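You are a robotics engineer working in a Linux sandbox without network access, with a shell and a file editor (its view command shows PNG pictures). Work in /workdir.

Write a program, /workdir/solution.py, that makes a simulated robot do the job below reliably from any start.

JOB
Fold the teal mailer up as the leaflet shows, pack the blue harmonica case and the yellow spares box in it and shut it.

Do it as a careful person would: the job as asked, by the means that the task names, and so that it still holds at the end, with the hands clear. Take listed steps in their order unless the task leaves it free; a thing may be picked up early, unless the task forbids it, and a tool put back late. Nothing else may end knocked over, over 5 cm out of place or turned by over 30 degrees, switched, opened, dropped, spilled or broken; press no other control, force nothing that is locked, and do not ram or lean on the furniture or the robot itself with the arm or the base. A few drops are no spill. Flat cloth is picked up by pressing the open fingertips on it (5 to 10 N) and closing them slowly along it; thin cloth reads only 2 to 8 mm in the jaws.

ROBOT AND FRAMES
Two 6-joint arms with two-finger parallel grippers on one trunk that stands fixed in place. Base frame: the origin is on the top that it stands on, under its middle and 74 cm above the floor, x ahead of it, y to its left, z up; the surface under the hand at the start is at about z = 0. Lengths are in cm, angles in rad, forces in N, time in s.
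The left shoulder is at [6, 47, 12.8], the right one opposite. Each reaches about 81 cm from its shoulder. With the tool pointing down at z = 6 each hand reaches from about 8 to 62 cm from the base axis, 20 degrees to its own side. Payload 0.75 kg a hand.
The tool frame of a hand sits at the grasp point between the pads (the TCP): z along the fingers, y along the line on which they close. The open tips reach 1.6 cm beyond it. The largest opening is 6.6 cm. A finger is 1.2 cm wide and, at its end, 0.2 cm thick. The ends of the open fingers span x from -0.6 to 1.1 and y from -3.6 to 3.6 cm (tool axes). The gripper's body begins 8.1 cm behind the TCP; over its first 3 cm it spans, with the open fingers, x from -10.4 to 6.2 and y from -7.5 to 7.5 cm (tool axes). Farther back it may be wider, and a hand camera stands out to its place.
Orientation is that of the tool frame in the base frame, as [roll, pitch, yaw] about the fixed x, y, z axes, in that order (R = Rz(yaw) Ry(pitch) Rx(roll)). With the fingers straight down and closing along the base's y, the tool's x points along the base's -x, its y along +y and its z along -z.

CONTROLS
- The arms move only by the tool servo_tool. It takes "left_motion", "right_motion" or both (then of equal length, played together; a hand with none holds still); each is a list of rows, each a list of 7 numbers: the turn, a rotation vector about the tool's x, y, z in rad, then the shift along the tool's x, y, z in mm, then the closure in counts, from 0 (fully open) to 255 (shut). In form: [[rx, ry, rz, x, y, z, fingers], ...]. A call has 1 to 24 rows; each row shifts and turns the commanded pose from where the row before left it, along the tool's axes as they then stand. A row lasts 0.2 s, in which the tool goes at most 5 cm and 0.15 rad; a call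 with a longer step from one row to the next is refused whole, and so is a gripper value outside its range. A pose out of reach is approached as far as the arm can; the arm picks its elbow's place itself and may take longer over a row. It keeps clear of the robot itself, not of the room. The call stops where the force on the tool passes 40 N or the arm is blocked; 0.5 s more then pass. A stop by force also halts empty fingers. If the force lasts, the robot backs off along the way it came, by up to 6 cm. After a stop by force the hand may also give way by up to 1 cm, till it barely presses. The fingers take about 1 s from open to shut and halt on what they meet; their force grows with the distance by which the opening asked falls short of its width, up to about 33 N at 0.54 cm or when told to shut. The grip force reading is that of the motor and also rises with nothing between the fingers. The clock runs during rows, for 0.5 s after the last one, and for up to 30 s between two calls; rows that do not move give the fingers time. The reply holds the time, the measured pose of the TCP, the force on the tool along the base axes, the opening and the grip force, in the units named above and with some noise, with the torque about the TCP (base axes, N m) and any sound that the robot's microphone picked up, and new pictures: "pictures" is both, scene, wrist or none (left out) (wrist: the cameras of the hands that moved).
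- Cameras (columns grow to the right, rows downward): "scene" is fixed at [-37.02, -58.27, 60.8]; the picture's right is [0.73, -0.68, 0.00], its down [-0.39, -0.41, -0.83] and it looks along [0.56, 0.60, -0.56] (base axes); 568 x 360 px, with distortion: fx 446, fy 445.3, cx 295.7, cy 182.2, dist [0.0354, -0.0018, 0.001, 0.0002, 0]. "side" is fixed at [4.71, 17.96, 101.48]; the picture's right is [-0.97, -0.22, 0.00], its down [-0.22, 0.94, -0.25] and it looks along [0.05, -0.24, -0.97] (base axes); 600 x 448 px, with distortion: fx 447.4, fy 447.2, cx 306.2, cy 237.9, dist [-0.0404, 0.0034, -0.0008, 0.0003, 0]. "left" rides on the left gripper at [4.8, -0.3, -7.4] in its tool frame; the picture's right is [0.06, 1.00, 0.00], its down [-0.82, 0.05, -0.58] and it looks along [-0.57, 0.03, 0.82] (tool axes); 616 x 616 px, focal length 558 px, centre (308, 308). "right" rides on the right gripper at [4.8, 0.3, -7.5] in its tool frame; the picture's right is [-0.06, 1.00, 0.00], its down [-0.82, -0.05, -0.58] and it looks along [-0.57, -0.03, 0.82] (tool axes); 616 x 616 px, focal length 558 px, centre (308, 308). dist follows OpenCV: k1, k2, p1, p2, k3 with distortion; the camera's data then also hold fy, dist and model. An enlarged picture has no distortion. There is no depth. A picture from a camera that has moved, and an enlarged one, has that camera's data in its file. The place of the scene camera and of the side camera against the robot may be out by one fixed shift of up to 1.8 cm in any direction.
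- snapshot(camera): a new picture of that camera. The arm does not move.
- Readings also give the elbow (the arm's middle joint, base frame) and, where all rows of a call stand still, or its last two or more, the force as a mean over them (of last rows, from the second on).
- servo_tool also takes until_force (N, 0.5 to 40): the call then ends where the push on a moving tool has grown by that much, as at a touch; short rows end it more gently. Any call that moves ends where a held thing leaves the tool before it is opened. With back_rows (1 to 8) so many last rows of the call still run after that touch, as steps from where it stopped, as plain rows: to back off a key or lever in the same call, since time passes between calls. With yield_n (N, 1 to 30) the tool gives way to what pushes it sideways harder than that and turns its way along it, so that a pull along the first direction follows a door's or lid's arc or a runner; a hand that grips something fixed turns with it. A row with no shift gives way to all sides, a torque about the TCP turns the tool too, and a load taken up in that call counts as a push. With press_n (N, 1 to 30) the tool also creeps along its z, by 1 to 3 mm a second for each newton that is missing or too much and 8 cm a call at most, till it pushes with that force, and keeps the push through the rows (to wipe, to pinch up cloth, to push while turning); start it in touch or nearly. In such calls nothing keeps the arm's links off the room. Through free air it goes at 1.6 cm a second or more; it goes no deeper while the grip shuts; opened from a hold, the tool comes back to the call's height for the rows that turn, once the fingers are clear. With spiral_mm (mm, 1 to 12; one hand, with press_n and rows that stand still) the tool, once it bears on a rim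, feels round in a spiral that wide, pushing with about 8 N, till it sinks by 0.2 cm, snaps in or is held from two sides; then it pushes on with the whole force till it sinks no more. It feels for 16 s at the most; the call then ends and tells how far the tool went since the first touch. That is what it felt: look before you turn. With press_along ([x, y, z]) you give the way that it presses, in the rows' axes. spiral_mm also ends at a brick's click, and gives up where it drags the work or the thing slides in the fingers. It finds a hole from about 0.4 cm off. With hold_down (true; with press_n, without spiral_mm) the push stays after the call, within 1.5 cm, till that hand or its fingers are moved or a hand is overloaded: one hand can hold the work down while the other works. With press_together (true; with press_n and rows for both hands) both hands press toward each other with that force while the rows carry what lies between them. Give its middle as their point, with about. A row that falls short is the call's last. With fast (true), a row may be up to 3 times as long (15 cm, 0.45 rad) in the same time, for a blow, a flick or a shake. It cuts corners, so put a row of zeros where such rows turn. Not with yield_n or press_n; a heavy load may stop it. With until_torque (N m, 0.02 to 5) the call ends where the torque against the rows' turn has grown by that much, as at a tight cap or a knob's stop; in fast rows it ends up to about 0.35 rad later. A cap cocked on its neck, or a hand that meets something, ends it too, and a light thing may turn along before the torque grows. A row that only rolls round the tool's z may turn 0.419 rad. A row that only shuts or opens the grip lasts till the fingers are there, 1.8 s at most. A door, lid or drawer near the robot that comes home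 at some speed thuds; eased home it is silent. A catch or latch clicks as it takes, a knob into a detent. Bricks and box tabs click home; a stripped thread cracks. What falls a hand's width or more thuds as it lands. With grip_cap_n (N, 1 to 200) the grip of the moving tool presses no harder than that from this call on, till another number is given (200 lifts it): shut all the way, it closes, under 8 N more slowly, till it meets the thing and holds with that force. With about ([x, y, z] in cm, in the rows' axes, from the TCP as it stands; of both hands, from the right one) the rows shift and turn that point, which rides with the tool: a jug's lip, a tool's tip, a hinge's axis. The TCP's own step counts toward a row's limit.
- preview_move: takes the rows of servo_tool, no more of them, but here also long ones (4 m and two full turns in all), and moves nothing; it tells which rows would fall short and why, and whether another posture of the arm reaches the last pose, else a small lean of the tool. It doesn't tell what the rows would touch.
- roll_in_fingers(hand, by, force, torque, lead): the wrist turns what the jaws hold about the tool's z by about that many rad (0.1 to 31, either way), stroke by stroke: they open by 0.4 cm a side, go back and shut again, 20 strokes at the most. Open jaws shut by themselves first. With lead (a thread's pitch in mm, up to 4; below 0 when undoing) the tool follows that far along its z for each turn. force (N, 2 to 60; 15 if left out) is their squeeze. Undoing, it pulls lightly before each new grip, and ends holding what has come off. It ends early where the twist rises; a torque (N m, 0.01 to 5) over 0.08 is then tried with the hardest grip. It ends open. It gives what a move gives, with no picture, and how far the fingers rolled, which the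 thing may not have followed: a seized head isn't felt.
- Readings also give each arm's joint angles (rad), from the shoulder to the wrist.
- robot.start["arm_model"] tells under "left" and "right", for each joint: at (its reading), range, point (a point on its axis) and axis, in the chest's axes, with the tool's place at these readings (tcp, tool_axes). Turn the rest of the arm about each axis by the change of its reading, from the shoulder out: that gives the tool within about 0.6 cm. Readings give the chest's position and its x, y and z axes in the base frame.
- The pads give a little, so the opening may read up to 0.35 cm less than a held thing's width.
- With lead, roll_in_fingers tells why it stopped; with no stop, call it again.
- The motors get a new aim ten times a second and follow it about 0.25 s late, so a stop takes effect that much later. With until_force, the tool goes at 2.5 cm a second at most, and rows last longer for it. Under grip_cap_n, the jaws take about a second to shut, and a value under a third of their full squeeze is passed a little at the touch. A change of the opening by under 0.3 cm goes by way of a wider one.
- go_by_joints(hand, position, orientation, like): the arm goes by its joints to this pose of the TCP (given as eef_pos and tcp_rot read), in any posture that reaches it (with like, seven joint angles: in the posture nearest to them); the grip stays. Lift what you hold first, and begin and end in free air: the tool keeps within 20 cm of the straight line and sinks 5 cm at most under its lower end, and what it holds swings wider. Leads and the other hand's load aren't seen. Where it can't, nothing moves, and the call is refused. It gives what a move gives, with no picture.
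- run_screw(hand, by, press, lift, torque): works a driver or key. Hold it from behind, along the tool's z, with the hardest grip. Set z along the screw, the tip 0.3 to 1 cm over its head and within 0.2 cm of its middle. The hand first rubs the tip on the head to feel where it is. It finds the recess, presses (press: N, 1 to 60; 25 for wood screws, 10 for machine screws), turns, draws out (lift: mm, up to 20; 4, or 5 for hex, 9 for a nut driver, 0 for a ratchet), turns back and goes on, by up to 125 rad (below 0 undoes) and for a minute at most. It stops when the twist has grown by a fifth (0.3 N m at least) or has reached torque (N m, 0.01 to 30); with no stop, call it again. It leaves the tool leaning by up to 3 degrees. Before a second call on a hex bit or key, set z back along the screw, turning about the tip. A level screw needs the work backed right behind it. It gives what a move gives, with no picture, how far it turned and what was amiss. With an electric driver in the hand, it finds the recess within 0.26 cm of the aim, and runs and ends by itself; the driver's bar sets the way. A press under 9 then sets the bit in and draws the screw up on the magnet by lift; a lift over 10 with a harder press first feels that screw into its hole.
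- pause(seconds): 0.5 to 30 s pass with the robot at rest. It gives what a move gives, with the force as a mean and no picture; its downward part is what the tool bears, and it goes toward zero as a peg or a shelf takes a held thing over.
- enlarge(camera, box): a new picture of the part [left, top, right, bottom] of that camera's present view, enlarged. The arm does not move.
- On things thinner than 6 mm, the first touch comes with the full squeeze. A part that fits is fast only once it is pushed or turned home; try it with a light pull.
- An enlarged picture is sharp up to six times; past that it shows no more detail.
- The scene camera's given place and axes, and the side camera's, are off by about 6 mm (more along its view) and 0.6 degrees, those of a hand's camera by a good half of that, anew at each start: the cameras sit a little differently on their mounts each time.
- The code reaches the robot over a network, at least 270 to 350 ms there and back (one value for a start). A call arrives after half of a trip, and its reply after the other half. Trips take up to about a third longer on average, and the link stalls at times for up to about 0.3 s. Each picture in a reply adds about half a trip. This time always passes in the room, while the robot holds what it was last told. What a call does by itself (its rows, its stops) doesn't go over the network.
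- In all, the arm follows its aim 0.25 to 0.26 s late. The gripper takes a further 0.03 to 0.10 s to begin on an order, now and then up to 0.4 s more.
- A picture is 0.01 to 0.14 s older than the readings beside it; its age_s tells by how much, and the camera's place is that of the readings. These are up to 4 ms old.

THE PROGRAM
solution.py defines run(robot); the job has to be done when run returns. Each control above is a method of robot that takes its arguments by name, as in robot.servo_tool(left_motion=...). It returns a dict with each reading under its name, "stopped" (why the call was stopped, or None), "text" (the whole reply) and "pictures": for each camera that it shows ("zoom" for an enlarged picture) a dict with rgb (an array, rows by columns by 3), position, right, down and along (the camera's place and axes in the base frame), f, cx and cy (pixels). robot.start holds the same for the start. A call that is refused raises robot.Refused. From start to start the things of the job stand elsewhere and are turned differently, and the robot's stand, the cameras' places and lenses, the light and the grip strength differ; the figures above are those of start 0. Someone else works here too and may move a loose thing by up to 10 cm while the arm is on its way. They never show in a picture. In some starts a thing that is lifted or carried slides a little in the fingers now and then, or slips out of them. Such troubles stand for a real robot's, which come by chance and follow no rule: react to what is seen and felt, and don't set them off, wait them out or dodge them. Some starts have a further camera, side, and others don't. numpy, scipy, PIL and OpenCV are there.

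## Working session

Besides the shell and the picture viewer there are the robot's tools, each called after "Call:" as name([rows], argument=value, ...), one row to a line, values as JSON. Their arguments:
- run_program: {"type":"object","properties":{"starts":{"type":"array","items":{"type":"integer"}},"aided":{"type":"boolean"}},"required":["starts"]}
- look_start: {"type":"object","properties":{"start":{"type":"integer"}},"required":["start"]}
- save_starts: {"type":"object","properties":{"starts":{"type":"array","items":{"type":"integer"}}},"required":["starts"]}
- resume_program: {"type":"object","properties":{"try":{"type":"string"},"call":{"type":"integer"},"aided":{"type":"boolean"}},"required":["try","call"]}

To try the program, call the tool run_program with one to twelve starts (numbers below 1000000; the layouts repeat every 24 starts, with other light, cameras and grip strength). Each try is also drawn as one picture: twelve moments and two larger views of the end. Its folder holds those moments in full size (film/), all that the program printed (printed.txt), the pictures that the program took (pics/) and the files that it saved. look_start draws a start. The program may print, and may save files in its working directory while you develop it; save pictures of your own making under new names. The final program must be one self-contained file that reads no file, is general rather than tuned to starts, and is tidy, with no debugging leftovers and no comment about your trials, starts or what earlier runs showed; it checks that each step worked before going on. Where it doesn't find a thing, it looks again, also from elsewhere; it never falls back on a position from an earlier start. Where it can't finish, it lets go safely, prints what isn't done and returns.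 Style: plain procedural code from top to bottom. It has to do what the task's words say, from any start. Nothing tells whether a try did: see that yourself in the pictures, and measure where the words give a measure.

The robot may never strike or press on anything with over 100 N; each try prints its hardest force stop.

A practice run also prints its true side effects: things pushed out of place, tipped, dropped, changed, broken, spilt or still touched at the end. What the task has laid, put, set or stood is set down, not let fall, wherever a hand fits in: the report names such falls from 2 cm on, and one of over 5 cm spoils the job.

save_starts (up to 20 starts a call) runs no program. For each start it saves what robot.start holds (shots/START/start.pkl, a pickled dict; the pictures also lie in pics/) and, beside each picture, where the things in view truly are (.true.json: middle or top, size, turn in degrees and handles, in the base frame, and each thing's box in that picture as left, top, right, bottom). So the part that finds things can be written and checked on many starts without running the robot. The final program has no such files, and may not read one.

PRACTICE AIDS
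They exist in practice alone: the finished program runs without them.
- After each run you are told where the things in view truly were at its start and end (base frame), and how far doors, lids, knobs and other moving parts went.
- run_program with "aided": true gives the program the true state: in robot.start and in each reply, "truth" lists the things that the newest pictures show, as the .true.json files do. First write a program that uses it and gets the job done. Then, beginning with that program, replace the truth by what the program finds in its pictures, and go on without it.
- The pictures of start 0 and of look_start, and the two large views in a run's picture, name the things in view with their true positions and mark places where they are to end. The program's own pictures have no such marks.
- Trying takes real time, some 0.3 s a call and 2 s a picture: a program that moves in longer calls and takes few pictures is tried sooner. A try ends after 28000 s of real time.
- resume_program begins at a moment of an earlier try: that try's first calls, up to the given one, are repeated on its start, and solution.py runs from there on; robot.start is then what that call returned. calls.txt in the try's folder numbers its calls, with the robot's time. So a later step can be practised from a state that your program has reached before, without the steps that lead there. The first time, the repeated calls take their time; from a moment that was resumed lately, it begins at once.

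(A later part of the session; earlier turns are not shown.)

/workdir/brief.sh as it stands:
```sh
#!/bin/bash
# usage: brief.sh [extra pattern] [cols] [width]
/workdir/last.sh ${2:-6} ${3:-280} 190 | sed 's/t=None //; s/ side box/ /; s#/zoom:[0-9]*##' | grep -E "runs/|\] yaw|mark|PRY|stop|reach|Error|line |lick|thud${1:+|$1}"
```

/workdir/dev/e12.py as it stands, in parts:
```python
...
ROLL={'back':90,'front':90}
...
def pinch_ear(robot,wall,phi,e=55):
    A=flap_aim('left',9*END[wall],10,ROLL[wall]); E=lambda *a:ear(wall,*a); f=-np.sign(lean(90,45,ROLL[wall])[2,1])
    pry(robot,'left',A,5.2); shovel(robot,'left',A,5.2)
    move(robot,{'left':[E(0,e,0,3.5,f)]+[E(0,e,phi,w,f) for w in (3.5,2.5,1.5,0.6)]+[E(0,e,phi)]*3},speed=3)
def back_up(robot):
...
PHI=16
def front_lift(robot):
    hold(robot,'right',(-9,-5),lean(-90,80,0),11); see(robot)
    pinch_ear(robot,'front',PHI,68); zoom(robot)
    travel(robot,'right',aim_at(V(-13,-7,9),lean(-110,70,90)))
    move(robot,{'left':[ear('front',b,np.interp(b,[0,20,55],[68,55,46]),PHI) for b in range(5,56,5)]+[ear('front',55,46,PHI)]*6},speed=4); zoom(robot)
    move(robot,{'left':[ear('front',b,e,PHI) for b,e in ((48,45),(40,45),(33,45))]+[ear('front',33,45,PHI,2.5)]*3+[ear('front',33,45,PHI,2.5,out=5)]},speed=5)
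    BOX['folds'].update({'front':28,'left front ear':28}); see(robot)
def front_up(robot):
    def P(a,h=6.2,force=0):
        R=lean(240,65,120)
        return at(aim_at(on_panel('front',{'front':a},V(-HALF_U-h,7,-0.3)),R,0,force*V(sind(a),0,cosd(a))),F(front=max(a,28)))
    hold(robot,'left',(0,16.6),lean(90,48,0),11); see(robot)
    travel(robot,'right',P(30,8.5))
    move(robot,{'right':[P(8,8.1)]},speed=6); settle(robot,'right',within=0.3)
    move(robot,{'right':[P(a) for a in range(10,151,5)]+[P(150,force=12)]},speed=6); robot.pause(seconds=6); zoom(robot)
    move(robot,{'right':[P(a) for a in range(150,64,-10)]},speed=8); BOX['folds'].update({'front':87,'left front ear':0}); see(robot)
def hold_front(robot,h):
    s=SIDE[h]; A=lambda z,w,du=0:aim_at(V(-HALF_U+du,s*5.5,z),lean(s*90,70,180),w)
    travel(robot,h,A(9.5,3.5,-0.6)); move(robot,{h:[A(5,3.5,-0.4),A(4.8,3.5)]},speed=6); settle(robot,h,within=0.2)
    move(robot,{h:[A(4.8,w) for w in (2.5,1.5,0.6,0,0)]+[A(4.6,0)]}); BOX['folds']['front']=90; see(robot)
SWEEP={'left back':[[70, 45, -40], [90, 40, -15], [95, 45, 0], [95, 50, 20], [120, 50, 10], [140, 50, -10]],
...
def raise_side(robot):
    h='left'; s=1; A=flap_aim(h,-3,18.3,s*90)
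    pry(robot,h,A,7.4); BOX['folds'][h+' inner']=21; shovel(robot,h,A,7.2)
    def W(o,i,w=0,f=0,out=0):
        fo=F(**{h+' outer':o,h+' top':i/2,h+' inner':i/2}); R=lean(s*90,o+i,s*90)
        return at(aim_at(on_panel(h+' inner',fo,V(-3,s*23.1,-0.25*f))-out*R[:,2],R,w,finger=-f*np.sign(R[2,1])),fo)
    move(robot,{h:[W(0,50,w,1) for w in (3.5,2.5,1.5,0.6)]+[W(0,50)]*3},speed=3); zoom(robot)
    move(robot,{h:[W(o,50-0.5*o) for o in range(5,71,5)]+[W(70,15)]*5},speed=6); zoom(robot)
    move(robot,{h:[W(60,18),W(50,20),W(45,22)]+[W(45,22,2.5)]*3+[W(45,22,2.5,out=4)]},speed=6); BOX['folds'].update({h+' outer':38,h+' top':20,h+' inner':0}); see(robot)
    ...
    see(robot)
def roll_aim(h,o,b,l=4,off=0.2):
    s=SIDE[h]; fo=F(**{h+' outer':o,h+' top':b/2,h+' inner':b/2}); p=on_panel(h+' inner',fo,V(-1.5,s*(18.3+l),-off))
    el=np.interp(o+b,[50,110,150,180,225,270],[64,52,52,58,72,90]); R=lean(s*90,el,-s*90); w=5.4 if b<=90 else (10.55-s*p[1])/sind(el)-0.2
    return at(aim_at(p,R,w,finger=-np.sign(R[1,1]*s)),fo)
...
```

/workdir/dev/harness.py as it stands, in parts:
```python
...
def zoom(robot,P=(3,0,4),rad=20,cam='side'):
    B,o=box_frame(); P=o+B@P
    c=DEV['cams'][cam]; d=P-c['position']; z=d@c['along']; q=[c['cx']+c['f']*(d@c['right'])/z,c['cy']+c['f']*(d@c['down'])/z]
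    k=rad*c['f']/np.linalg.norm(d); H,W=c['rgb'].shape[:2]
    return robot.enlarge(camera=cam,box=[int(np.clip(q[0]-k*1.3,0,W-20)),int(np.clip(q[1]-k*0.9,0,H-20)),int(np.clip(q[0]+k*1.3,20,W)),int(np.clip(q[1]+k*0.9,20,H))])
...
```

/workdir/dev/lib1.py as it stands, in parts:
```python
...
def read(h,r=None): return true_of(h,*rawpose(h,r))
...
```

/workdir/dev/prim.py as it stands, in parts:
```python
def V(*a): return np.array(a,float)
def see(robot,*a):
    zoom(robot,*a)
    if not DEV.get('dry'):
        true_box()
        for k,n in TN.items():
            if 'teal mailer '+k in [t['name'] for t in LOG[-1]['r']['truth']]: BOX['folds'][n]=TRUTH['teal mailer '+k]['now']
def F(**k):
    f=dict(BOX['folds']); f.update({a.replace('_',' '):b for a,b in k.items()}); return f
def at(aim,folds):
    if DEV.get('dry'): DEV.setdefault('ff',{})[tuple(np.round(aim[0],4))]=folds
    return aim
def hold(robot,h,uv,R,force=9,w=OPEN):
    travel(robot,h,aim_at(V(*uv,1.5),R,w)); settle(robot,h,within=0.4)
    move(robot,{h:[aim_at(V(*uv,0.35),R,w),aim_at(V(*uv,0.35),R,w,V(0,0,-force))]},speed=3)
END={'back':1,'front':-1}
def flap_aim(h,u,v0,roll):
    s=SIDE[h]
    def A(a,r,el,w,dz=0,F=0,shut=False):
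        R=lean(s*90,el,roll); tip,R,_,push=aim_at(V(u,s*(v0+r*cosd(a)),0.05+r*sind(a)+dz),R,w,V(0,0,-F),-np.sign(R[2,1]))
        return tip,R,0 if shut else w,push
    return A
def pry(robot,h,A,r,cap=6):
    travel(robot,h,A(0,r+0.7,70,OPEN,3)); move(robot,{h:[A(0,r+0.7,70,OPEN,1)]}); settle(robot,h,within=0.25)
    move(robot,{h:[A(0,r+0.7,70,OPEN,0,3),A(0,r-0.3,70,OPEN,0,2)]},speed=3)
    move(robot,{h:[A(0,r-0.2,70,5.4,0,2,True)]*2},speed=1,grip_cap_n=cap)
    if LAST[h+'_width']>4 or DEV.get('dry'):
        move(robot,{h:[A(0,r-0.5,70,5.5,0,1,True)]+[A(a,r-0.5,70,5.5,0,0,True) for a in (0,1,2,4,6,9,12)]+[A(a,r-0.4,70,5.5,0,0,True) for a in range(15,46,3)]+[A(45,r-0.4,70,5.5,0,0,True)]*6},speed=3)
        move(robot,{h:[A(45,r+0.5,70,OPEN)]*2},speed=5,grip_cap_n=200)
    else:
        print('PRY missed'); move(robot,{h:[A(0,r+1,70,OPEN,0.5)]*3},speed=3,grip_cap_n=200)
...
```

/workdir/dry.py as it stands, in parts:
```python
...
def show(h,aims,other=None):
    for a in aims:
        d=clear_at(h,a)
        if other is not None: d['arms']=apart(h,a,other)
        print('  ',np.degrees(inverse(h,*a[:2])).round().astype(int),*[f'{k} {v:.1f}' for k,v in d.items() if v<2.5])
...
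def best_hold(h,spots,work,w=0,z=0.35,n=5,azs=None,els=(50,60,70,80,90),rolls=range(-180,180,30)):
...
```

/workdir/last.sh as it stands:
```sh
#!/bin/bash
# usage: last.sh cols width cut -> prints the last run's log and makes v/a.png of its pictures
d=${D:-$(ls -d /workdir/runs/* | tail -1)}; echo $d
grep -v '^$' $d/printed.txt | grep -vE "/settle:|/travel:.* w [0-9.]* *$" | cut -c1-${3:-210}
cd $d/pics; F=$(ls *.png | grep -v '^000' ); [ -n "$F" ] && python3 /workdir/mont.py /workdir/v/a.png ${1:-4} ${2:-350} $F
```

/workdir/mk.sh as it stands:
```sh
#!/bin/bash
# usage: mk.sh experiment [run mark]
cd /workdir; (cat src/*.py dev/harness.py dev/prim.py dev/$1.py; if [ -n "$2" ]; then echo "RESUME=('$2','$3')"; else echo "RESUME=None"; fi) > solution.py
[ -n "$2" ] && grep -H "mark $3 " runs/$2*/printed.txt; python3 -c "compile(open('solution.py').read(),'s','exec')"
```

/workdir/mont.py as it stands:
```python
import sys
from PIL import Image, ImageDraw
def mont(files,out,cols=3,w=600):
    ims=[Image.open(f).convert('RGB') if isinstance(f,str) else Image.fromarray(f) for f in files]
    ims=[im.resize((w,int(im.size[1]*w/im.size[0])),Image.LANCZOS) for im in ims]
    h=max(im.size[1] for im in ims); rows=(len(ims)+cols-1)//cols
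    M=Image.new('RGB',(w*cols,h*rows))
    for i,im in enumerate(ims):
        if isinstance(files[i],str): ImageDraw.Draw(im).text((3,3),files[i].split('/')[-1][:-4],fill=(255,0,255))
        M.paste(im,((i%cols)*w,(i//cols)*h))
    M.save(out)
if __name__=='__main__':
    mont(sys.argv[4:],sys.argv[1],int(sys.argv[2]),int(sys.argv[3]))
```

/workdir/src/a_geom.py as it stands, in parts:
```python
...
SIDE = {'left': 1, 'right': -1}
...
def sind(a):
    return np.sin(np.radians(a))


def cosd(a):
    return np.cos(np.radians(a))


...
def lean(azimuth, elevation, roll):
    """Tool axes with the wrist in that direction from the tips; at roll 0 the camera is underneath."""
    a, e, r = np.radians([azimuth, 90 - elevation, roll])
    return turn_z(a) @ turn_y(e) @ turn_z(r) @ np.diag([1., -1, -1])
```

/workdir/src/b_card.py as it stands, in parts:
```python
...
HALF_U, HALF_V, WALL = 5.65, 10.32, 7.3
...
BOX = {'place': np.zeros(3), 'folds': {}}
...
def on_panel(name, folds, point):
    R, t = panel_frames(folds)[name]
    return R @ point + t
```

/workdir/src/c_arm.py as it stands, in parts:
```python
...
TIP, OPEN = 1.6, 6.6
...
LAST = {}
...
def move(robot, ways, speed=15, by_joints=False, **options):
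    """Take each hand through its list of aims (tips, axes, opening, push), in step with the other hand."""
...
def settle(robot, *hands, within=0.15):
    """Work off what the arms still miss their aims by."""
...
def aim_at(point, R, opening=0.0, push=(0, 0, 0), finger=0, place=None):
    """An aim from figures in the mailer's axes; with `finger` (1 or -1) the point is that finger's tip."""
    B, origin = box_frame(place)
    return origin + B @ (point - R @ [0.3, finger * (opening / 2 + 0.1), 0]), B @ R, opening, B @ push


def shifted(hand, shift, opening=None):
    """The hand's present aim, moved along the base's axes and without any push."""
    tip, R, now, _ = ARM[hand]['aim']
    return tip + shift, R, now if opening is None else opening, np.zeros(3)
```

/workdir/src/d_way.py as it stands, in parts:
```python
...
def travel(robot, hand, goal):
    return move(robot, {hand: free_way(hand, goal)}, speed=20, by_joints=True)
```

```bash
cd /workdir && ./brief.sh "/pry:|/shovel:|pinch_ear:|/hold:" | awk 'NR<=32' | cut -c1-170; cd runs/030*/pics; python3 /workdir/mont.py /workdir/v/a.png 5 330 $(ls *.png | grep -v ^000 | sed -n '1,10p')
```

```text
/workdir/runs/030_start9
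31 see [24.2, -17.6, 0.3] yaw-5 tilt1 BW=141 LBE=-43 RBE=-9
34 carry [24.0, -17.4, 0.2] yaw-5 BW=147 LBE=-44 RBE=-21
39 t=75.2 carry/hold:488 | r 1.1 -17.1 0.5 e 1 2 2 F -3 -7 34 w 0.00 
41 carry [23.8, -17.4, 0.2] yaw-5 BW=118 LBE=-34 RBE=-14 RWT=2
43 carry [23.9, -17.3, 0.3] yaw-5 tilt1 BW=100 LBE=-19 RBE=-14 RWT=2
45 see [23.9, -17.3, 0.2] yaw-6 BW=87 LBE=-17 RBE=-14 RWT=2
=== mark carry at call 45
47 t=92.2 front_lift/hold:488 | r -9.0 -4.9 0.4 e -0 1 0 F -1 -5 23 w 6.58 
48 see [23.8, -17.4, 0.2] yaw-6 BW=87 LBE=-17 RBE=-14
50 t=98.9 pinch_ear/pry:497 | l -8.8 12.7 2.1 e 2 0 -1 F 2 -4 7 w 6.61 
51 t=100.6 pinch_ear/pry:498 | l -8.8 12.2 1.1 e 2 5 -1 F -4 23 8 w 6.61 
52 t=102.9 pinch_ear/pry:499 | l -8.8 12.9 0.8 e 2 5 -2 F 2 -5 -3 w 4.82 
53 t=108.6 pinch_ear/pry:501 | l -8.8 10.7 4.4 e 2 -0 0 F -3 13 -1 w 1.04 
54 t=109.8 pinch_ear/pry:501 | l -8.8 10.7 4.4 e 2 -0 0 F -3 13 -1 w 0.00 
55 t=111.1 pinch_ear/pry:502 | l -8.9 10.9 5.2 e 1 0 -0 F 1 -5 -7 w 6.05 
56 t=113.5 pinch_ear/shovel:506 | l -8.9 14.0 2.8 e 1 3 1 F 3 -2 5 w 6.61 
60 shovel [23.8, -17.4, 0.2] yaw-6 BW=87 LBE=-16 LFE=4 RBE=-14
61 t=120.6 pinch_ear/shovel:507 | l -8.6 12.3 3.0 e 4 19 -4 F 1 0 1 w 5.82 stopped in row 11 (left hand): the force on the tool passed its limit at 42 N (the readings are
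62 t=124.2 front_lift/pinch_ear:524 | l -8.9 10.9 2.8 e 1 -1 1 F 1 -18 -3 w 0.00 
63 front_lift [24.0, -18.0, 0.2] yaw-7 BW=85 LBE=-16 LFE=5 RBE=-14
66 front_lift [24.0, -18.0, 0.2] yaw-7 BW=85 LBE=-16 LFE=5
68 see [24.0, -18.0, 0.2] yaw-7 LBE=-16 LFE=5
=== mark front_lift at call 68
70 t=145.0 front_up/hold:488 | l 0.0 16.4 0.7 e 0 -2 3 F 3 -2 19 w 6.58 
71 see [24.0, -18.1, 0.2] yaw-7 BW=85 LBE=-16 LFE=5
78 front_up [24.1, -18.1, 0.2] yaw-6 BW=85 LBE=-16 LFE=5 RBE=-14
80 see [24.1, -18.1, 0.2] yaw-6 BW=85 LBE=-16 LFE=5
=== mark front_up at call 80
86 see [24.1, -18.1, 0.2] yaw-6 BW=85 LBE=-16 LFE=5 RBE=-14
92 see [23.8, -17.4, 0.2] yaw-5 BW=84 LBE=-16 RBE=-14
95 sweep [20.9, -20.8, 0.2] yaw6 BW=84 LBE=-8 RBE=-14
```

View /workdir/v/a.png

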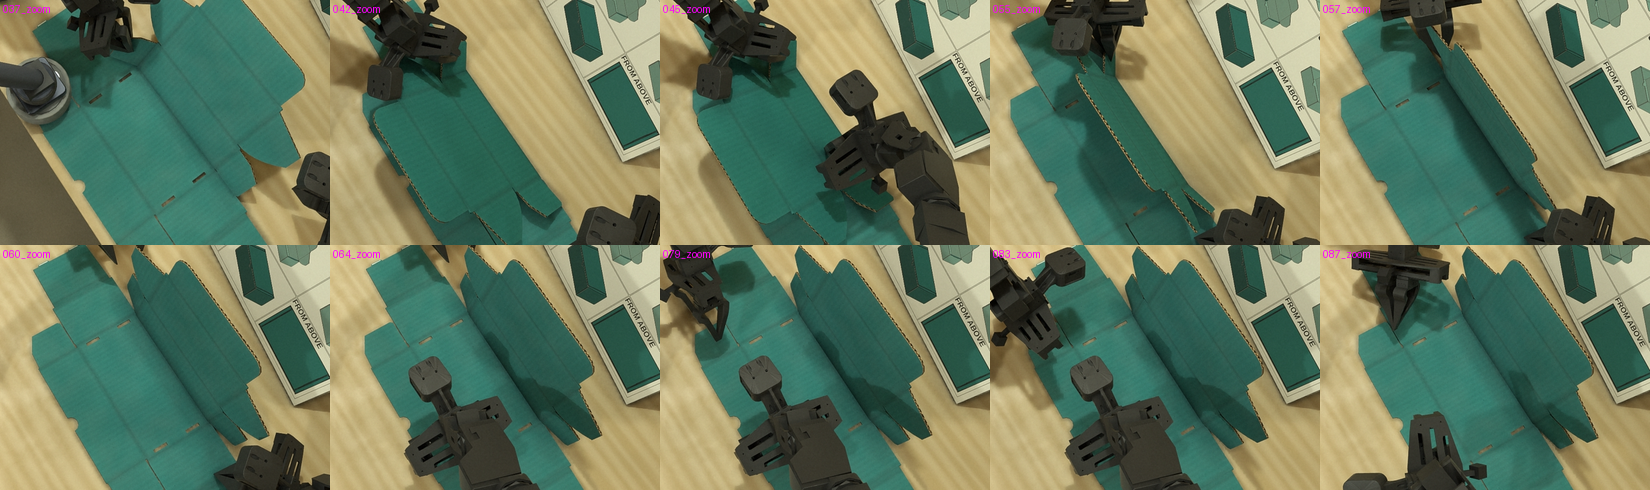

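```bash
cd /workdir && python3 - <<'E'
s=open('dev/prim.py').read()
s=s[:s.index("def pry(")]+'''def width(h,dry): return dry if DEV.get('dry') else LAST[h+'_width']
def pry(robot,h,A,r,cap=6,el=80):
    travel(robot,h,A(0,r+0.7,el,OPEN,3)); move(robot,{h:[A(0,r+0.7,el,OPEN,1)]}); settle(robot,h,within=0.25)
    move(robot,{h:[A(0,r+0.7,el,OPEN,0,3),A(0,r-0.1,el,OPEN,0,2)]},speed=3)
    move(robot,{h:[A(0,r-0.3,el,5.0,0,2,True)]*2},speed=1,grip_cap_n=cap)
    if width(h,5)<3.8:
        print('PRY missed'); move(robot,{h:[A(0,r+1,el,OPEN,0.5)]*3},speed=3,grip_cap_n=200); return True
    move(robot,{h:[A(a,r-0.35,el,5.0,0,0,True) for a in (3,12,24,36,46,46,46,46)]},speed=15)
    ok=width(h,5)>0.12
    move(robot,{h:[A(46,r+0.6,el,OPEN)]*2},speed=5,grip_cap_n=200)
    return ok
def shovel(robot,h,A,r):
    move(robot,{h:[A(0,r+1.1,48,OPEN,3),A(0,r+1.1,48,OPEN,0.45)]},by_joints=True); settle(robot,h,within=0.25); zoom(robot)
    return move(robot,{h:[A(0,r-1.1,48,OPEN,0.45)]+[A(a,r-1.1,48,OPEN) for a in (20,35,48)]+[A(48,r-2.4,50,3.5)]},speed=4)
def grab(robot,h,A,r,pinch):
    for k in range(3):
        if pry(robot,h,A,r) and shovel(robot,h,A,r):
            move(robot,{h:pinch},speed=3)
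            if width(h,0.3)>0.1: return
        print('PRY failed'); see(robot)
    assert 0
'''
open('dev/prim.py','w').write(s)
s=open('dev/e12.py').read()
s=s.replace("""    pry(robot,'left',A,5.2); shovel(robot,'left',A,5.2)
    move(robot,{'left':[E(0,e,0,3.5,f)]+[E(0,e,phi,w,f) for w in (3.5,2.5,1.5,0.6)]+[E(0,e,phi)]*3},speed=3)""","""    grab(robot,'left',A,5.2,[E(0,e,0,3.5,f)]+[E(0,e,phi,w,f) for w in (3.5,2.5,1.5,0.6)]+[E(0,e,phi)]*3)""")
s=s.replace("""    pry(robot,h,A,7.4); BOX['folds'][h+' inner']=21; shovel(robot,h,A,7.2)\n""","")
s=s.replace("move(robot,{h:[W(0,50,w,1) for w in (3.5,2.5,1.5,0.6)]+[W(0,50)]*3},speed=3)","grab(robot,h,A,7.35,[W(0,50,w,1) for w in (3.5,2.5,1.5,0.6)]+[W(0,50)]*3)")
s=s.replace("BOX['folds']['front']=90; see(robot)","BOX['folds']['front']=90; see(robot); assert width(h,1)>0.1")
s=s.replace("(-9,-5),lean(-90,80,0),11","(-9,-6.5),lean(-90,78,0),11")
open('dev/e12.py','w').write(s)
E
./mk.sh e12; python3 dry.py 9 | sed -n '/mark carry/,/mark front_up/p' | cut -c1-200; ./mk.sh e12 030 carry
```

```text
=== mark carry at call 35
t=76 front_lift/hold:488  r -elbow -2.56 @2/3
t=88 grab/pry:503  arms 2.19 rail@5/8
t=90 grab/pry:505  arms 2.28 rail@1/2
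=== mark front_lift at call 54
=== mark front_up at call 65
runs/030_start9/printed.txt:=== mark carry at call 45
```

Call:
resume_program(try="030_start9", call=45, aided=true)

```text
start 9: the program ran to its end; ended at 180 s after 38 calls; force stops 1, the hardest at 40 N; side effects: harp mailer left inner is still touched; picture: runs/031_start9/film.png
truly, at the start (base frame, cm): teal mailer middle [12.3, -14.1, 0.2], turned -93.0 degrees; blue harmonica case middle [12.8, 26.3, 1.8], turned -109.0 degrees; teal mailer inside top [12.7, -14.2, 0.3], turned -93.0 degrees; yellow spares box middle [6.0, 28.7, 1.3], turned -109.0 degrees; teal mailer left lid wing middle [31.2, -3.1, 0.2], turned to 0.0 degrees (shut 90.0, open 0.0); teal mailer lid middle [30.7, -15.0, 0.2], turned to -0.0 degrees (shut 90.0, open 0.0); teal mailer tuck flap middle [39.5, -15.5, 0.2], turned to -0.0 degrees (shut 90.0, open 0.0); teal mailer left back ear middle [22.0, -2.1, 0.2], turned to 0.0 degrees (shut 90.0, open 0.0); mailer leaflet middle [55.9, -16.1, 13.3], turned -106.0 degrees; teal mailer back wall middle [21.6, -14.6, 0.2], turned to -0.0 degrees (shut 90.0, open 0.0); teal mailer right lid wing middle [30.1, -26.9, 0.2], turned to 0.0 degrees (shut 90.0, open 0.0); teal mailer left outer wall middle [13.0, -0.2, 0.2], turned to -0.0 degrees (shut 90.0, open 0.0); teal mailer right back ear middle [20.8, -27.1, 0.2], turned to 0.0 degrees (shut 90.0, open 0.0); teal mailer left wall top middle [13.2, 3.8, 0.2], turned to 0.0 degrees (shut 90.0, open 0.0); teal mailer left inner wall middle [13.4, 7.7, 0.2], turned to 0.0 degrees (shut 90.0, open 0.0); red patch lead middle [41.2, 24.2, 0.3]
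truly, at the end (base frame, cm): teal mailer middle [32.0, -16.9, 0.2], turned -78.0 degrees; blue harmonica case middle [12.8, 26.3, 1.8], turned -109.0 degrees; teal mailer inside top [32.4, -16.9, 0.3], turned -78.0 degrees; yellow spares box middle [6.0, 28.7, 1.3], turned -109.0 degrees; teal mailer left wall top middle [28.3, 0.7, 0.2], turned to 0.3 degrees (shut 90.0, open 0.0); teal mailer left inner wall middle [27.4, 4.5, 0.2], turned to 0.4 degrees (shut 90.0, open 0.0); teal mailer left outer wall middle [29.1, -3.2, 0.2], turned to -0.2 degrees (shut 90.0, open 0.0); teal mailer front wall middle [24.3, -18.6, 3.0], turned to 52.5 degrees (shut 90.0, open 0.0); teal mailer right front ear middle [27.0, -30.8, 2.9], turned to -1.0 degrees (shut 90.0, open 0.0); teal mailer left front ear middle [22.9, -6.5, 3.7], turned to 30.5 degrees (shut 90.0, open 0.0); teal mailer left back ear middle [36.3, -3.3, 3.5], turned to -16.4 degrees (shut 90.0, open 0.0); teal mailer right outer wall middle [35.0, -30.6, 0.2], turned to 0.1 degrees (shut 90.0, open 0.0); teal mailer back wall middle [38.3, -15.6, 3.8], turned to 78.4 degrees (shut 90.0, open 0.0); teal mailer right back ear middle [41.3, -27.7, 3.5], turned to -10.3 degrees (shut 90.0, open 0.0); teal mailer right wall top middle [35.8, -34.5, 0.2], turned to 1.0 degrees (shut 90.0, open 0.0); teal mailer left lid wing middle [37.6, -3.6, 12.7], turned to 0.3 degrees (shut 90.0, open 0.0)
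truly, parts that move: teal mailer left lid wing turns from 90 (shut) to 0 (open) degrees: 0 at the start, 0 to 0.3 on the way, 0.3 at the end; teal mailer lid turns from 90 (shut) to 0 (open) degrees: -0 at the start, -0.3 to -0 on the way, -0.2 at the end; teal mailer tuck flap turns from 90 (shut) to 0 (open) degrees: -0 at the start, -0 to -0 on the way, -0 at the end; teal mailer left back ear turns from 90 (shut) to 0 (open) degrees: 0 at the start, -44.9 to 44 on the way, -16.4 at the end; teal mailer back wall turns from 90 (shut) to 0 (open) degrees: -0 at the start, -0 to 149.1 on the way, 78.4 at the end; teal mailer right lid wing turns from 90 (shut) to 0 (open) degrees: 0 at the start, 0 to 0.2 on the way, 0.2 at the end; teal mailer left outer wall turns from 90 (shut) to 0 (open) degrees: -0 at the start, -10.2 to 0.5 on the way, -0.2 at the end; teal mailer right back ear turns from 90 (shut) to 0 (open) degrees: 0 at the start, -30.8 to 0.1 on the way, -10.3 at the end
```

```bash
cd /workdir && ./brief.sh "/pry:50[0-9]|grab:|roll:" | cut -c1-170
```

```text
/workdir/runs/031_start9
48 see [23.8, -17.4, 0.2] yaw-6 BW=87 LBE=-17 RBE=-14
52 t=102.7 grab/pry:500 | l -8.8 12.6 0.3 e 2 3 -2 F 3 -10 -3 w 5.18 
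53 t=105.2 grab/pry:503 | l -8.6 11.4 4.0 e 4 6 -0 F -3 25 6 w 4.65 
54 t=106.4 grab/pry:505 | l -8.7 10.6 4.9 e 3 -1 1 F 0 -1 -6 w 6.61 
57 shovel [23.9, -17.6, 0.2] yaw-6 BW=86 LBE=-16 LFE=18 RBE=-14
59 t=117.5 pinch_ear/grab:513 | l -8.8 11.0 2.4 e 2 -1 -3 F 2 -23 0 w 0.22 
60 front_lift [23.9, -17.5, 0.2] yaw-6 BW=86 LBE=-16 LFE=66 RBE=-14
63 front_lift [24.1, -17.6, 0.5] yaw-7 tilt4 BW=84 FW=46 LBE=-16 LFE=44
65 see [24.7, -17.0, 0.2] yaw-6 BW=81 FW=22 LBE=-16 LFE=35
=== mark front_lift at call 65
68 see [24.8, -17.1, 0.2] yaw-6 BW=81 FW=22 LBE=-16 LFE=35
72 t=151.0 front_up:565 | r -2.6 9.2 7.2 e -21 22 37 F 1 1 0 w 0.00 stopped in row 7 (right hand): the force on the tool passed its limit at 40 N (the readings are from a
74 front_up [32.2, -17.0, 0.2] yaw12 BW=78 FW=58 LBE=-16 LFE=30
76 see [32.0, -16.9, 0.2] yaw12 BW=78 FW=52 LBE=-16 LFE=30
=== mark front_up at call 76
83 see [32.0, -16.9, 0.2] yaw12 BW=78 FW=52 LBE=-16 LFE=30 RBE=-10
  File "solution.py", line 470, in run
    f(robot); mark(robot,f.__name__)
  File "solution.py", line 584, in left_ears
  File "solution.py", line 570, in hold_front
AssertionError
```

```bash
cd /workdir && python3 - <<'E'
s=open('dev/prim.py').read()
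s=s.replace("A(a,r-0.35,el,5.0,0,0,True) for a in (3,12,24,36,46,46,46,46)","A(a,r-0.35+a/150,el,5.0,0,0,True) for a in (3,12,24,36,48,50,50,50)").replace("A(46,r+0.6","A(50,r+0.7")
open('dev/prim.py','w').write(s)
s=open('dev/e12.py').read()
i=s.index("def front_up"); j=s.index("def hold_front")
s=s[:i]+'''def front_up(robot):
    def P(a,force=0,out=0):
        R=lean(240,65,120); b=max(a,95); E=lambda a:V(-cosd(a),0,sind(a))
        return at(aim_at(V(-HALF_U,7,0.15)+WALL*E(a)-1.2*E(b)+(0.3+out)*E(b-90),R,0,force*E(a+90)),F(front=max(a,28)))
    hold(robot,'left',(0,16.6),lean(90,48,0),11); see(robot)
    travel(robot,'right',P(30,out=2))
    move(robot,{'right':[P(12,out=0.7)]},speed=6); settle(robot,'right',within=0.3)
    assert move(robot,{'right':[P(a) for a in range(20,151,5)]},speed=6); zoom(robot)
    move(robot,{'right':[P(150,force=12)]}); robot.pause(seconds=6); zoom(robot)
    move(robot,{'right':[P(a) for a in range(150,84,-10)]+[P(80,out=1.5)]},speed=8); BOX['folds'].update({'front':87,'left front ear':0}); see(robot)
'''+s[j:]
open('dev/e12.py','w').write(s)
E
./mk.sh e12 031 front_lift
```

```text
runs/031_start9/printed.txt:=== mark front_lift at call 65
```

Call:
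resume_program(try="031_start9", call=65, aided=true)

```text
start 9: the program ran to its end; ended at 180 s after 20 calls; force stops 0; side effects: harp mailer left side is still touched; harp mailer left inner is still touched; picture: runs/032_start9/film.png
truly, at the start (base frame, cm): teal mailer middle [12.3, -14.1, 0.2], turned -93.0 degrees; blue harmonica case middle [12.8, 26.3, 1.8], turned -109.0 degrees; teal mailer inside top [12.7, -14.2, 0.3], turned -93.0 degrees; yellow spares box middle [6.0, 28.7, 1.3], turned -109.0 degrees; teal mailer left lid wing middle [31.2, -3.1, 0.2], turned to 0.0 degrees (shut 90.0, open 0.0); teal mailer lid middle [30.7, -15.0, 0.2], turned to -0.0 degrees (shut 90.0, open 0.0); teal mailer tuck flap middle [39.5, -15.5, 0.2], turned to -0.0 degrees (shut 90.0, open 0.0); teal mailer left back ear middle [22.0, -2.1, 0.2], turned to 0.0 degrees (shut 90.0, open 0.0); mailer leaflet middle [55.9, -16.1, 13.3], turned -106.0 degrees; teal mailer back wall middle [21.6, -14.6, 0.2], turned to -0.0 degrees (shut 90.0, open 0.0); teal mailer right lid wing middle [30.1, -26.9, 0.2], turned to 0.0 degrees (shut 90.0, open 0.0); teal mailer left outer wall middle [13.0, -0.2, 0.2], turned to -0.0 degrees (shut 90.0, open 0.0); teal mailer right back ear middle [20.8, -27.1, 0.2], turned to 0.0 degrees (shut 90.0, open 0.0); teal mailer left wall top middle [13.2, 3.8, 0.2], turned to 0.0 degrees (shut 90.0, open 0.0); teal mailer left inner wall middle [13.4, 7.7, 0.2], turned to 0.0 degrees (shut 90.0, open 0.0); red patch lead middle [41.2, 24.2, 0.3]
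truly, at the end (base frame, cm): teal mailer middle [32.8, -17.0, 0.2], turned -74.0 degrees; blue harmonica case middle [12.8, 26.3, 1.8], turned -109.0 degrees; teal mailer inside top [33.2, -16.9, 0.3], turned -74.0 degrees; yellow spares box middle [6.0, 28.7, 1.3], turned -109.0 degrees; teal mailer left wall top middle [27.8, 0.3, 0.1], turned to -0.0 degrees (shut 90.0, open 0.0); teal mailer left inner wall middle [26.7, 4.1, 0.2], turned to 0.1 degrees (shut 90.0, open 0.0); teal mailer left outer wall middle [28.9, -3.5, 0.2], turned to -0.0 degrees (shut 90.0, open 0.0); teal mailer front wall middle [25.5, -19.1, 3.2], turned to 57.2 degrees (shut 90.0, open 0.0); teal mailer right front ear middle [29.0, -31.1, 3.1], turned to 0.4 degrees (shut 90.0, open 0.0); teal mailer left front ear middle [23.3, -7.1, 3.9], turned to 33.5 degrees (shut 90.0, open 0.0); teal mailer left back ear middle [36.0, -3.2, 3.5], turned to -16.4 degrees (shut 90.0, open 0.0); teal mailer right outer wall middle [36.6, -30.5, 0.2], turned to 0.1 degrees (shut 90.0, open 0.0); teal mailer back wall middle [38.8, -15.3, 3.8], turned to 80.4 degrees (shut 90.0, open 0.0); teal mailer right back ear middle [42.6, -27.2, 3.5], turned to -10.4 degrees (shut 90.0, open 0.0); teal mailer right wall top middle [37.7, -34.3, 0.2], turned to 0.8 degrees (shut 90.0, open 0.0); teal mailer left lid wing middle [37.0, -3.4, 12.7], turned to 0.3 degrees (shut 90.0, open 0.0)
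truly, parts that move: teal mailer left lid wing turns from 90 (shut) to 0 (open) degrees: 0 at the start, 0 to 0.3 on the way, 0.3 at the end; teal mailer lid turns from 90 (shut) to 0 (open) degrees: -0 at the start, -0.2 to -0 on the way, -0.2 at the end; teal mailer tuck flap turns from 90 (shut) to 0 (open) degrees: -0 at the start, -0 to -0 on the way, -0 at the end; teal mailer left back ear turns from 90 (shut) to 0 (open) degrees: 0 at the start, -16.6 to 0 on the way, -16.4 at the end; teal mailer back wall turns from 90 (shut) to 0 (open) degrees: -0 at the start, -0 to 87.2 on the way, 80.4 at the end; teal mailer right lid wing turns from 90 (shut) to 0 (open) degrees: 0 at the start, 0 to 0.2 on the way, 0.2 at the end; teal mailer left outer wall turns from 90 (shut) to 0 (open) degrees: -0 at the start, -10.7 to 0.1 on the way, -0 at the end; teal mailer right back ear turns from 90 (shut) to 0 (open) degrees: 0 at the start, -14.3 to 0 on the way, -10.4 at the end
```

```bash
cd /workdir && ./brief.sh "/pry:50[0-3]|grab:|roll:|front_up:" | cut -c1-170
```

```text
/workdir/runs/032_start9
68 see [24.8, -17.1, 0.2] yaw-6 BW=81 FW=22 LBE=-16 LFE=35
70 t=142.9 front_up:564 | r -13.9 7.1 0.6 e 0 1 0 F -1 2 6 w 0.00 
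71 t=148.7 front_up:565 | r -3.0 7.5 5.3 e -25 5 19 F -14 -8 4 w 0.00 
72 t=150.3 front_up:565 | r -1.5 7.3 3.6 e -10 3 1 F -11 -1 10 w 0.00 
73 front_up [31.8, -17.2, 0.5] yaw13 tilt2 BW=80 FW=103 LBE=-16 LFE=34 LOW=-7 LWT=5 ROW=2
74 t=152.1 front_up:566 | r -1.0 6.3 2.1 e -5 -7 -13 F -14 -5 6 w 0.00 
75 t=158.9 front_up:566
76 front_up [32.8, -17.0, 0.2] yaw16 BW=80 FW=97 LBE=-16 LFE=34 LOW=-2 LWT=2 RBE=-10
77 t=162.1 front_up:567 | r -8.4 7.0 6.3 e 4 0 0 F 4 13 -5 w 0.00 
78 see [32.8, -17.0, 0.2] yaw16 BW=80 FW=57 LBE=-16 LFE=34
=== mark front_up at call 78
85 see [32.8, -17.0, 0.2] yaw16 BW=80 FW=57 LBE=-16 LFE=34 RBE=-10
  File "solution.py", line 470, in run
    f(robot); mark(robot,f.__name__)
  File "solution.py", line 585, in left_ears
  File "solution.py", line 571, in hold_front
AssertionError
```

```bash
cd /workdir && cat > /tmp/s.py <<'E'
from dry import *
BOX['folds']={'back':86,'left back ear':-12,'right back ear':-12}; BOX['place']=V(24,-17.4,-4)
def work(v,R):
    return [aim_at(V(-HALF_U-7.1*cosd(a),v,7.1*sind(a)),R,w,finger=-np.sign(R[0,1])) for a,w in ((0,OPEN),(25,5),(50,5),(50,OPEN))]
for v in (0,3,6):
  for roll in (90,-90):
    W=work(v,lean(180,80,roll)); print('right pries',v,roll); show('right',W[::3])
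    best_hold('left',[(-1.5,v+1),(1.5,v+1),(3.5,v+1)],W,n=2,azs=(70,85,100,115,130),els=(42,50,60))
E
python3 - < /tmp/s.py
```

```text
right pries 0 90
   [ 81   6 126 -14  48   4]
   [ 76   0 121 -12  58  -3]
((0.2, 'card'), (3.5, 1), 85, 60, 0)
((0.2, 'card'), (-1.5, 1), 100, 42, 120)
right pries 0 -90
   [  81    5  128  -14   47 -176] lim -0.2
   [ 76  -1 123 -12  57 176] lim -0.2
((0.2, 'card'), (3.5, 1), 85, 60, 0)
((0.2, 'card'), (1.5, 1), 85, 50, -90)
right pries 3 90
   [ 81  10 120 -13  50   4]
   [ 77   5 115 -12  59  -3]
((0.5, 'arms'), (-1.5, 4), 100, 42, 120)
((0.4, 'card'), (3.5, 4), 85, 50, -180)
right pries 3 -90
   [  81    9  121  -13   49 -176] lim -0.2
   [ 77   4 116 -12  59 177] lim -0.3
((0.5, 'arms'), (-1.5, 4), 100, 42, 120)
((0.4, 'card'), (3.5, 4), 85, 50, -180)
right pries 6 90
   [ 82  15 113 -13  52   4]
   [ 78  10 108 -11  61  -3]
((0.6, 'card'), (-1.5, 7), 85, 42, 120)
((0.5, 'arms'), (1.5, 7), 100, 42, 90)
right pries 6 -90
   [  82   14  114  -13   52 -176] lim -0.2
   [ 78   9 110 -11  61 177] lim -0.4
((0.6, 'card'), (-1.5, 7), 85, 42, 120)
((0.6, 'arms'), (-1.5, 7), 85, 50, 120)
```

```bash
cd /workdir && python3 - <<'E'
s=open('dev/prim.py').read()
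i=s.index("def flap_aim"); j=s.index("def width")
s=s[:i]+'''def flap_aim(hinge,az,roll):
    def A(a,r,el,w,dz=0,F=0,shut=False):
        R=lean(az,el,roll); tip,R,_,push=aim_at(V(*hinge,0.05+dz)+r*V(cosd(az)*cosd(a),sind(az)*cosd(a),sind(a)),R,w,V(0,0,-F),-np.sign(R[2,1]))
        return tip,R,0 if shut else w,push
    return A
'''+s[j:]
open('dev/prim.py','w').write(s)
s=open('dev/e12.py').read()
s=s.replace("flap_aim('left',9*END[wall],10,ROLL[wall])","flap_aim((9,10),90,90)").replace("flap_aim(h,-3,18.3,s*90)","flap_aim((-3,s*18.3),s*90,s*90)")
i=s.index("PHI=16"); j=s.index("def front_up")
s=s[:i]+'''def front_lift(robot):
    R=lean(88,40,0); A=lambda u,v,z,F=0:aim_at(V(u,v,z),R,OPEN,V(0,0,-F))
    move(robot,{'left':[A(4.5,13,3.5),A(3.3,9.8,0.9)]},speed=6); settle(robot,'left',within=0.3)
    move(robot,{'left':[A(2.5,9.8,0.7),A(2.5,9.8,0.35),A(2.5,9.8,0.35,11)]},speed=3); see(robot)
    for k in range(3):
        ok=pry(robot,'right',flap_aim((-HALF_U,7.5),180,90),WALL); see(robot)
        if ok: break
    BOX['folds']['front']=23
'''+s[j:]
open('dev/e12.py','w').write(s)
E
./mk.sh e12; python3 dry.py 9 | sed -n '/mark carry/,/mark front_up/p' | cut -c1-200; ./mk.sh e12 030 carry
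```

```text
=== mark carry at call 35
t=73 front_lift:551  l card 0.41 block-left wing@7/9
t=75 front_lift:552  l card 0.57 body-left wing@1/4
t=80 pry/travel:406  r base 2.73 rail@16/25
t=89 front_lift/pry:502  arms 2.42 block@6/8
t=90 front_lift/pry:504  arms 2.12 block@1/2
=== mark front_lift at call 46
=== mark front_up at call 59
runs/030_start9/printed.txt:=== mark carry at call 45
```

Call:
resume_program(try="030_start9", call=45, aided=true)

```text
start 9: the program ran to its end; ended at 278 s after 93 calls; force stops 0; side effects: harp mailer front is still touched; harp mailer left inner is still touched; picture: runs/033_start9/film.png
truly, at the start (base frame, cm): teal mailer middle [12.3, -14.1, 0.2], turned -93.0 degrees; blue harmonica case middle [12.8, 26.3, 1.8], turned -109.0 degrees; teal mailer inside top [12.7, -14.2, 0.3], turned -93.0 degrees; yellow spares box middle [6.0, 28.7, 1.3], turned -109.0 degrees; teal mailer left lid wing middle [31.2, -3.1, 0.2], turned to 0.0 degrees (shut 90.0, open 0.0); teal mailer lid middle [30.7, -15.0, 0.2], turned to -0.0 degrees (shut 90.0, open 0.0); teal mailer tuck flap middle [39.5, -15.5, 0.2], turned to -0.0 degrees (shut 90.0, open 0.0); teal mailer left back ear middle [22.0, -2.1, 0.2], turned to 0.0 degrees (shut 90.0, open 0.0); mailer leaflet middle [55.9, -16.1, 13.3], turned -106.0 degrees; teal mailer back wall middle [21.6, -14.6, 0.2], turned to -0.0 degrees (shut 90.0, open 0.0); teal mailer right lid wing middle [30.1, -26.9, 0.2], turned to 0.0 degrees (shut 90.0, open 0.0); teal mailer left outer wall middle [13.0, -0.2, 0.2], turned to -0.0 degrees (shut 90.0, open 0.0); teal mailer right back ear middle [20.8, -27.1, 0.2], turned to 0.0 degrees (shut 90.0, open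 0.0); teal mailer left wall top middle [13.2, 3.8, 0.2], turned to 0.0 degrees (shut 90.0, open 0.0); teal mailer left inner wall middle [13.4, 7.7, 0.2], turned to 0.0 degrees (shut 90.0, open 0.0); red patch lead middle [41.2, 24.2, 0.3]
truly, at the end (base frame, cm): teal mailer middle [23.6, -18.0, 0.2], turned -90.0 degrees; blue harmonica case middle [12.8, 26.3, 1.8], turned -109.0 degrees; teal mailer inside top [24.0, -18.0, 0.3], turned -90.0 degrees; yellow spares box middle [6.0, 28.7, 1.3], turned -109.0 degrees; teal mailer left front ear middle [20.5, -8.0, 3.7], turned to 89.5 degrees (shut 90.0, open 0.0); teal mailer left outer wall middle [23.7, -7.6, 3.8], turned to 89.1 degrees (shut 90.0, open 0.0); teal mailer left inner wall middle [23.7, -9.7, 4.1], turned to 59.9 degrees (shut 90.0, open 0.0); teal mailer left wall top middle [23.7, -7.9, 7.4], turned to 97.9 degrees (shut 90.0, open 0.0); teal mailer left back ear middle [27.1, -8.0, 3.8], turned to 89.4 degrees (shut 90.0, open 0.0); teal mailer right front ear middle [16.8, -30.3, 3.7], turned to -22.8 degrees (shut 90.0, open 0.0); teal mailer front wall middle [17.9, -18.0, 3.8], turned to 89.4 degrees (shut 90.0, open 0.0); teal mailer right outer wall middle [23.5, -32.0, 0.2], turned to 0.5 degrees (shut 90.0, open 0.0); teal mailer left lid wing middle [30.1, -6.2, 12.9], turned to 1.4 degrees (shut 90.0, open 0.0); teal mailer back wall middle [29.5, -18.1, 3.8], turned to 86.0 degrees (shut 90.0, open 0.0); teal mailer right back ear middle [30.0, -30.5, 3.6], turned to -14.1 degrees (shut 90.0, open 0.0); teal mailer right wall top middle [23.5, -36.0, 0.2], turned to 0.7 degrees (shut 90.0, open 0.0)
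truly, parts that move: teal mailer left lid wing turns from 90 (shut) to 0 (open) degrees: 0 at the start, 0 to 3.2 on the way, 1.4 at the end; teal mailer lid turns from 90 (shut) to 0 (open) degrees: -0 at the start, -0.3 to 0.9 on the way, 0.7 at the end; teal mailer tuck flap turns from 90 (shut) to 0 (open) degrees: -0 at the start, -0 to -0 on the way, -0 at the end; teal mailer left back ear turns from 90 (shut) to 0 (open) degrees: 0 at the start, -16.6 to 144.4 on the way, 89.4 at the end; teal mailer back wall turns from 90 (shut) to 0 (open) degrees: -0 at the start, -0 to 89.5 on the way, 86 at the end; teal mailer right lid wing turns from 90 (shut) to 0 (open) degrees: 0 at the start, 0 to 0.2 on the way, 0.2 at the end; teal mailer left outer wall turns from 90 (shut) to 0 (open) degrees: -0 at the start, -0.1 to 90.5 on the way, 89.1 at the end; teal mailer right back ear turns from 90 (shut) to 0 (open) degrees: 0 at the start, -14.3 to 0 on the way, -14.1 at the end
```

```bash
cd /workdir && ./brief.sh "/pry:(499|502)|grab:|roll:|front_up:" | cut -c1-170
```

```text
/workdir/runs/033_start9
49 see [23.9, -17.3, 0.2] yaw-5 BW=87 LBE=-6 RBE=-14 RWT=2
56 t=106.2 front_lift/pry:499 | r -10.5 7.6 0.5 e -5 1 -0 F -5 0 7 w 5.01 
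57 t=108.7 front_lift/pry:502 | r -8.5 7.6 6.1 e -7 1 -0 F -5 -2 -8 w 2.91 
59 see [23.9, -17.3, 0.2] yaw-5 BW=87 FW=25 LBE=-7 RBE=-14
=== mark front_lift at call 59
62 see [23.8, -16.0, 0.2] yaw-6 BW=85 FW=25 LBE=-9
64 t=122.2 front_up:563 | r -13.7 7.1 0.7 e 2 1 1 F -2 2 8 w 0.00 
65 t=127.9 front_up:564 | r -2.2 7.3 5.2 e -17 3 18 F -7 -6 5 w 0.00 
66 t=129.6 front_up:564 | r -1.1 7.3 4.3 e -6 3 8 F -10 -5 19 w 0.00 
67 front_up [23.9, -16.0, 0.2] yaw-6 BW=85 FW=142 LBE=-9 LFE=-9 RBE=-14 RFE=-8
68 t=131.2 front_up:565 | r -0.7 7.3 3.8 e -2 3 3 F -13 -4 26 w 0.00 
69 t=138.1 front_up:565
70 front_up [23.9, -16.0, 0.2] yaw-6 BW=85 FW=154 LBE=-9 LFE=-49 RBE=-14 RFE=-49
71 t=141.6 front_up:566 | r -8.6 7.0 5.8 e 3 -0 -5 F 2 11 -6 w 0.00 
72 see [23.9, -16.0, 0.2] yaw-6 BW=85 FW=91 LBE=-9 LFE=-23 RFE=-23
=== mark front_up at call 72
78 see [24.0, -16.0, 0.2] yaw-6 BW=85 FW=92 LBE=-9 LFE=-23 RBE=-14 RFE=-23
84 see [23.1, -17.9, 0.2] yaw0 BW=84 FW=93 LBE=-9 RBE=-14 RFE=-23
87 sweep [23.1, -17.9, 0.2] yaw0 BW=77 FW=93 LBE=66 LFE=-23 RBE=-14 RFE=-23
90 sweep [23.1, -17.9, 0.2] yaw0 BW=75 FW=93 LBE=144 LFE=-23 RBE=-14 RFE=-23
92 see [23.1, -17.9, 0.2] yaw0 BW=72 FW=93 LBE=83 LFE=-23 RBE=-14 RFE=-23
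95 sweep [23.2, -17.9, 0.2] yaw0 BW=72 FW=93 LBE=83 LFE=66 RBE=-14 RFE=-23
98 sweep [23.4, -18.2, 0.2] yaw-1 BW=72 FW=91 LBE=83 LFE=171 RBE=-14 RFE=-23
100 see [23.4, -18.1, 0.2] yaw-1 BW=72 FW=90 LBE=83 LFE=100 RBE=-14 RFE=-23
=== mark left_ears at call 100
106 t=216.5 grab/pry:499 | l -3.0 23.0 0.4 e -0 2 -1 F 3 -6 1 w 5.35 
107 t=219.1 grab/pry:502 | l -2.9 20.5 6.2 e 1 0 1 F -4 16 -0 w 3.42 
111 shovel [23.5, -18.1, 0.2] yaw-1 BW=72 FW=91 LBE=83 LFE=100 LIW=13 LWT=6 RBE=-14 RFE=-23
113 t=231.2 raise_side/grab:512 | l -3.1 21.0 4.5 e -1 -3 4 F 6 -22 -1 w 0.28 
114 raise_side [23.5, -18.1, 0.2] yaw-1 BW=72 FW=90 LBE=83 LFE=100 LIW=21 LOW=11 LWT=11 RBE=-14 RFE=-23
116 raise_side [23.6, -18.0, 0.3] yaw-1 tilt1 BW=72 FW=90 LBE=83 LFE=100 LIW=11 LOW=68 LWT=6 RBE=-14 RFE=-23
118 see [23.5, -18.0, 0.2] yaw0 BW=72 FW=90 LBE=83 LFE=100 LIW=14 LOW=32 LWT=6 RBE=-14 RFE=-23
=== mark raise_side at call 118
122 nudge [23.5, -18.0, 0.4] yaw0 tilt2 BW=90 FW=92 LBE=83 LFE=100 LIW=14 LLW=3 LOW=30 LWT=6 RBE=-14 RFE=-23
124 see [23.5, -18.0, 0.2] yaw0 BW=88 FW=90 LBE=83 LIW=14 LOW=30 LWT=6 RBE=-14 RFE=-23
=== mark nudge at call 124
126 t=264.3 roll:609 | l -1.4 11.3 10.0 e 1 1 -2 F -5 14 1 w 5.46 
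127 roll [23.5, -18.0, 0.2] yaw0 BW=86 FW=90 LBE=89 LFE=100 LIW=18 LOW=88 LWT=10 RBE=-14 RFE=-23
128 t=267.1 roll:610 | l -1.4 8.2 6.8 e 1 -0 1 F -5 18 0 w 5.46 
129 roll [23.5, -18.0, 0.2] yaw0 BW=85 FW=90 LBE=93 LFE=100 LIW=33 LOW=90 LWT=51 RBE=-14 RFE=-23
130 t=270.9 roll:611 | l -1.3 9.0 4.7 e 2 1 7 F -2 3 2 w 3.14 stopped in row 9 (left hand): the held thing left the tool; the commanded pose is now the measured one
131 roll [23.5, -18.0, 0.2] yaw0 BW=86 FW=90 LBE=90 LFE=95 LIW=39 LOW=89 LWT=96 RBE=-14 RFE=-23
132 t=273.7 roll:612 | l -1.1 9.6 4.6 e 4 -4 11 F -6 26 2 w 1.74 
133 roll [23.6, -18.1, 0.2] yaw-1 BW=86 FW=90 LBE=90 LFE=92 LIW=62 LOW=90 LWT=99 RBE=-14 RFE=-23
134 t=275.4 roll:613 | l -1.1 9.6 4.6 e 4 -4 11 F 4 -4 14 w 1.74 
135 roll [23.6, -18.1, 0.2] yaw-1 BW=86 FW=90 LBE=90 LFE=92 LIW=62 LOW=90 LWT=99 RBE=-14 RFE=-23
136 t=277.3 roll:614 | l -1.8 9.9 3.0 e -3 -1 -5 F -0 4 4 w 4.06 
137 see [23.6, -18.0, 0.2] yaw0 BW=86 FW=89 LBE=89 LFE=90 LIW=60 LOW=89 LWT=98 RBE=-14 RFE=-23
138 roll scene box[23.6, -18.0, 0.2] yaw0 BW=86 FW=89 LBE=89 LFE=90 LIW=60 LOW=89 LWT=98 RBE=-14 RFE=-23
=== mark roll at call 138
```

```bash
cd /workdir && python3 - <<'E'
s=open('dev/e12.py').read()
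i=s.index("def roll_aim")
s=s[:i]+'''def roll_aim(h,o,b,l=4.3,off=0.25,zo=3.1):
    s=SIDE[h]; top=min(0.6*b,70); fo=F(**{h+' outer':o,h+' top':top,h+' inner':b-top}); p=on_panel(h+' inner',fo,V(-1.5,s*(18.3+l),-off))
    dv,dz=10.55-s*p[1],p[2]-zo
    el,w=(np.interp(o+b,[50,110,150,185],[64,52,52,47]),OPEN) if b<100 else (np.degrees(np.arctan2(dv,dz)),min(OPEN,np.hypot(dv,dz)-0.2))
    R=lean(s*90,el,-s*90)
    return at(aim_at(p,R,w,finger=-np.sign(R[1,1]*s)),fo)
def roll1(robot):
    h='left'; A=lambda *a,**k:roll_aim(h,*a,**k)
    travel(robot,h,A(30,20,off=1))
    move(robot,{h:[A(o,20) for o in range(40,91,10)]+[A(90,b) for b in range(30,101,10)]},speed=5); zoom(robot)
def roll2(robot):
    h='left'; A=lambda *a,**k:roll_aim(h,*a,**k)
    for bs in ((110,120,130,140),(146,152,158),(164,170),(176,180)):
        move(robot,{h:[A(90,b) for b in bs]},speed=2); zoom(robot)
    move(robot,{h:[shifted(h,V(0,0,0),0)]*2}); zoom(robot)
    move(robot,{h:[shifted(h,V(0,0,0),5)]*2}); see(robot); zoom(robot,cam='scene')
STEPS=[setup,back_up,carry,front_lift,front_up,left_ears,raise_side,nudge,roll1,roll2]
'''
open('dev/e12.py','w').write(s)
E
./mk.sh e12; python3 dry.py 9 | sed -n '/mark nudge/,$p' | cut -c1-200; ./mk.sh e12 033 nudge
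```

```text
=== mark nudge at call 104
=== mark roll1 at call 108
t=208 roll2:615  l card 0.09 rail-left inner@1/5
=== mark roll2 at call 121
runs/033_start9/printed.txt:=== mark nudge at call 124
```

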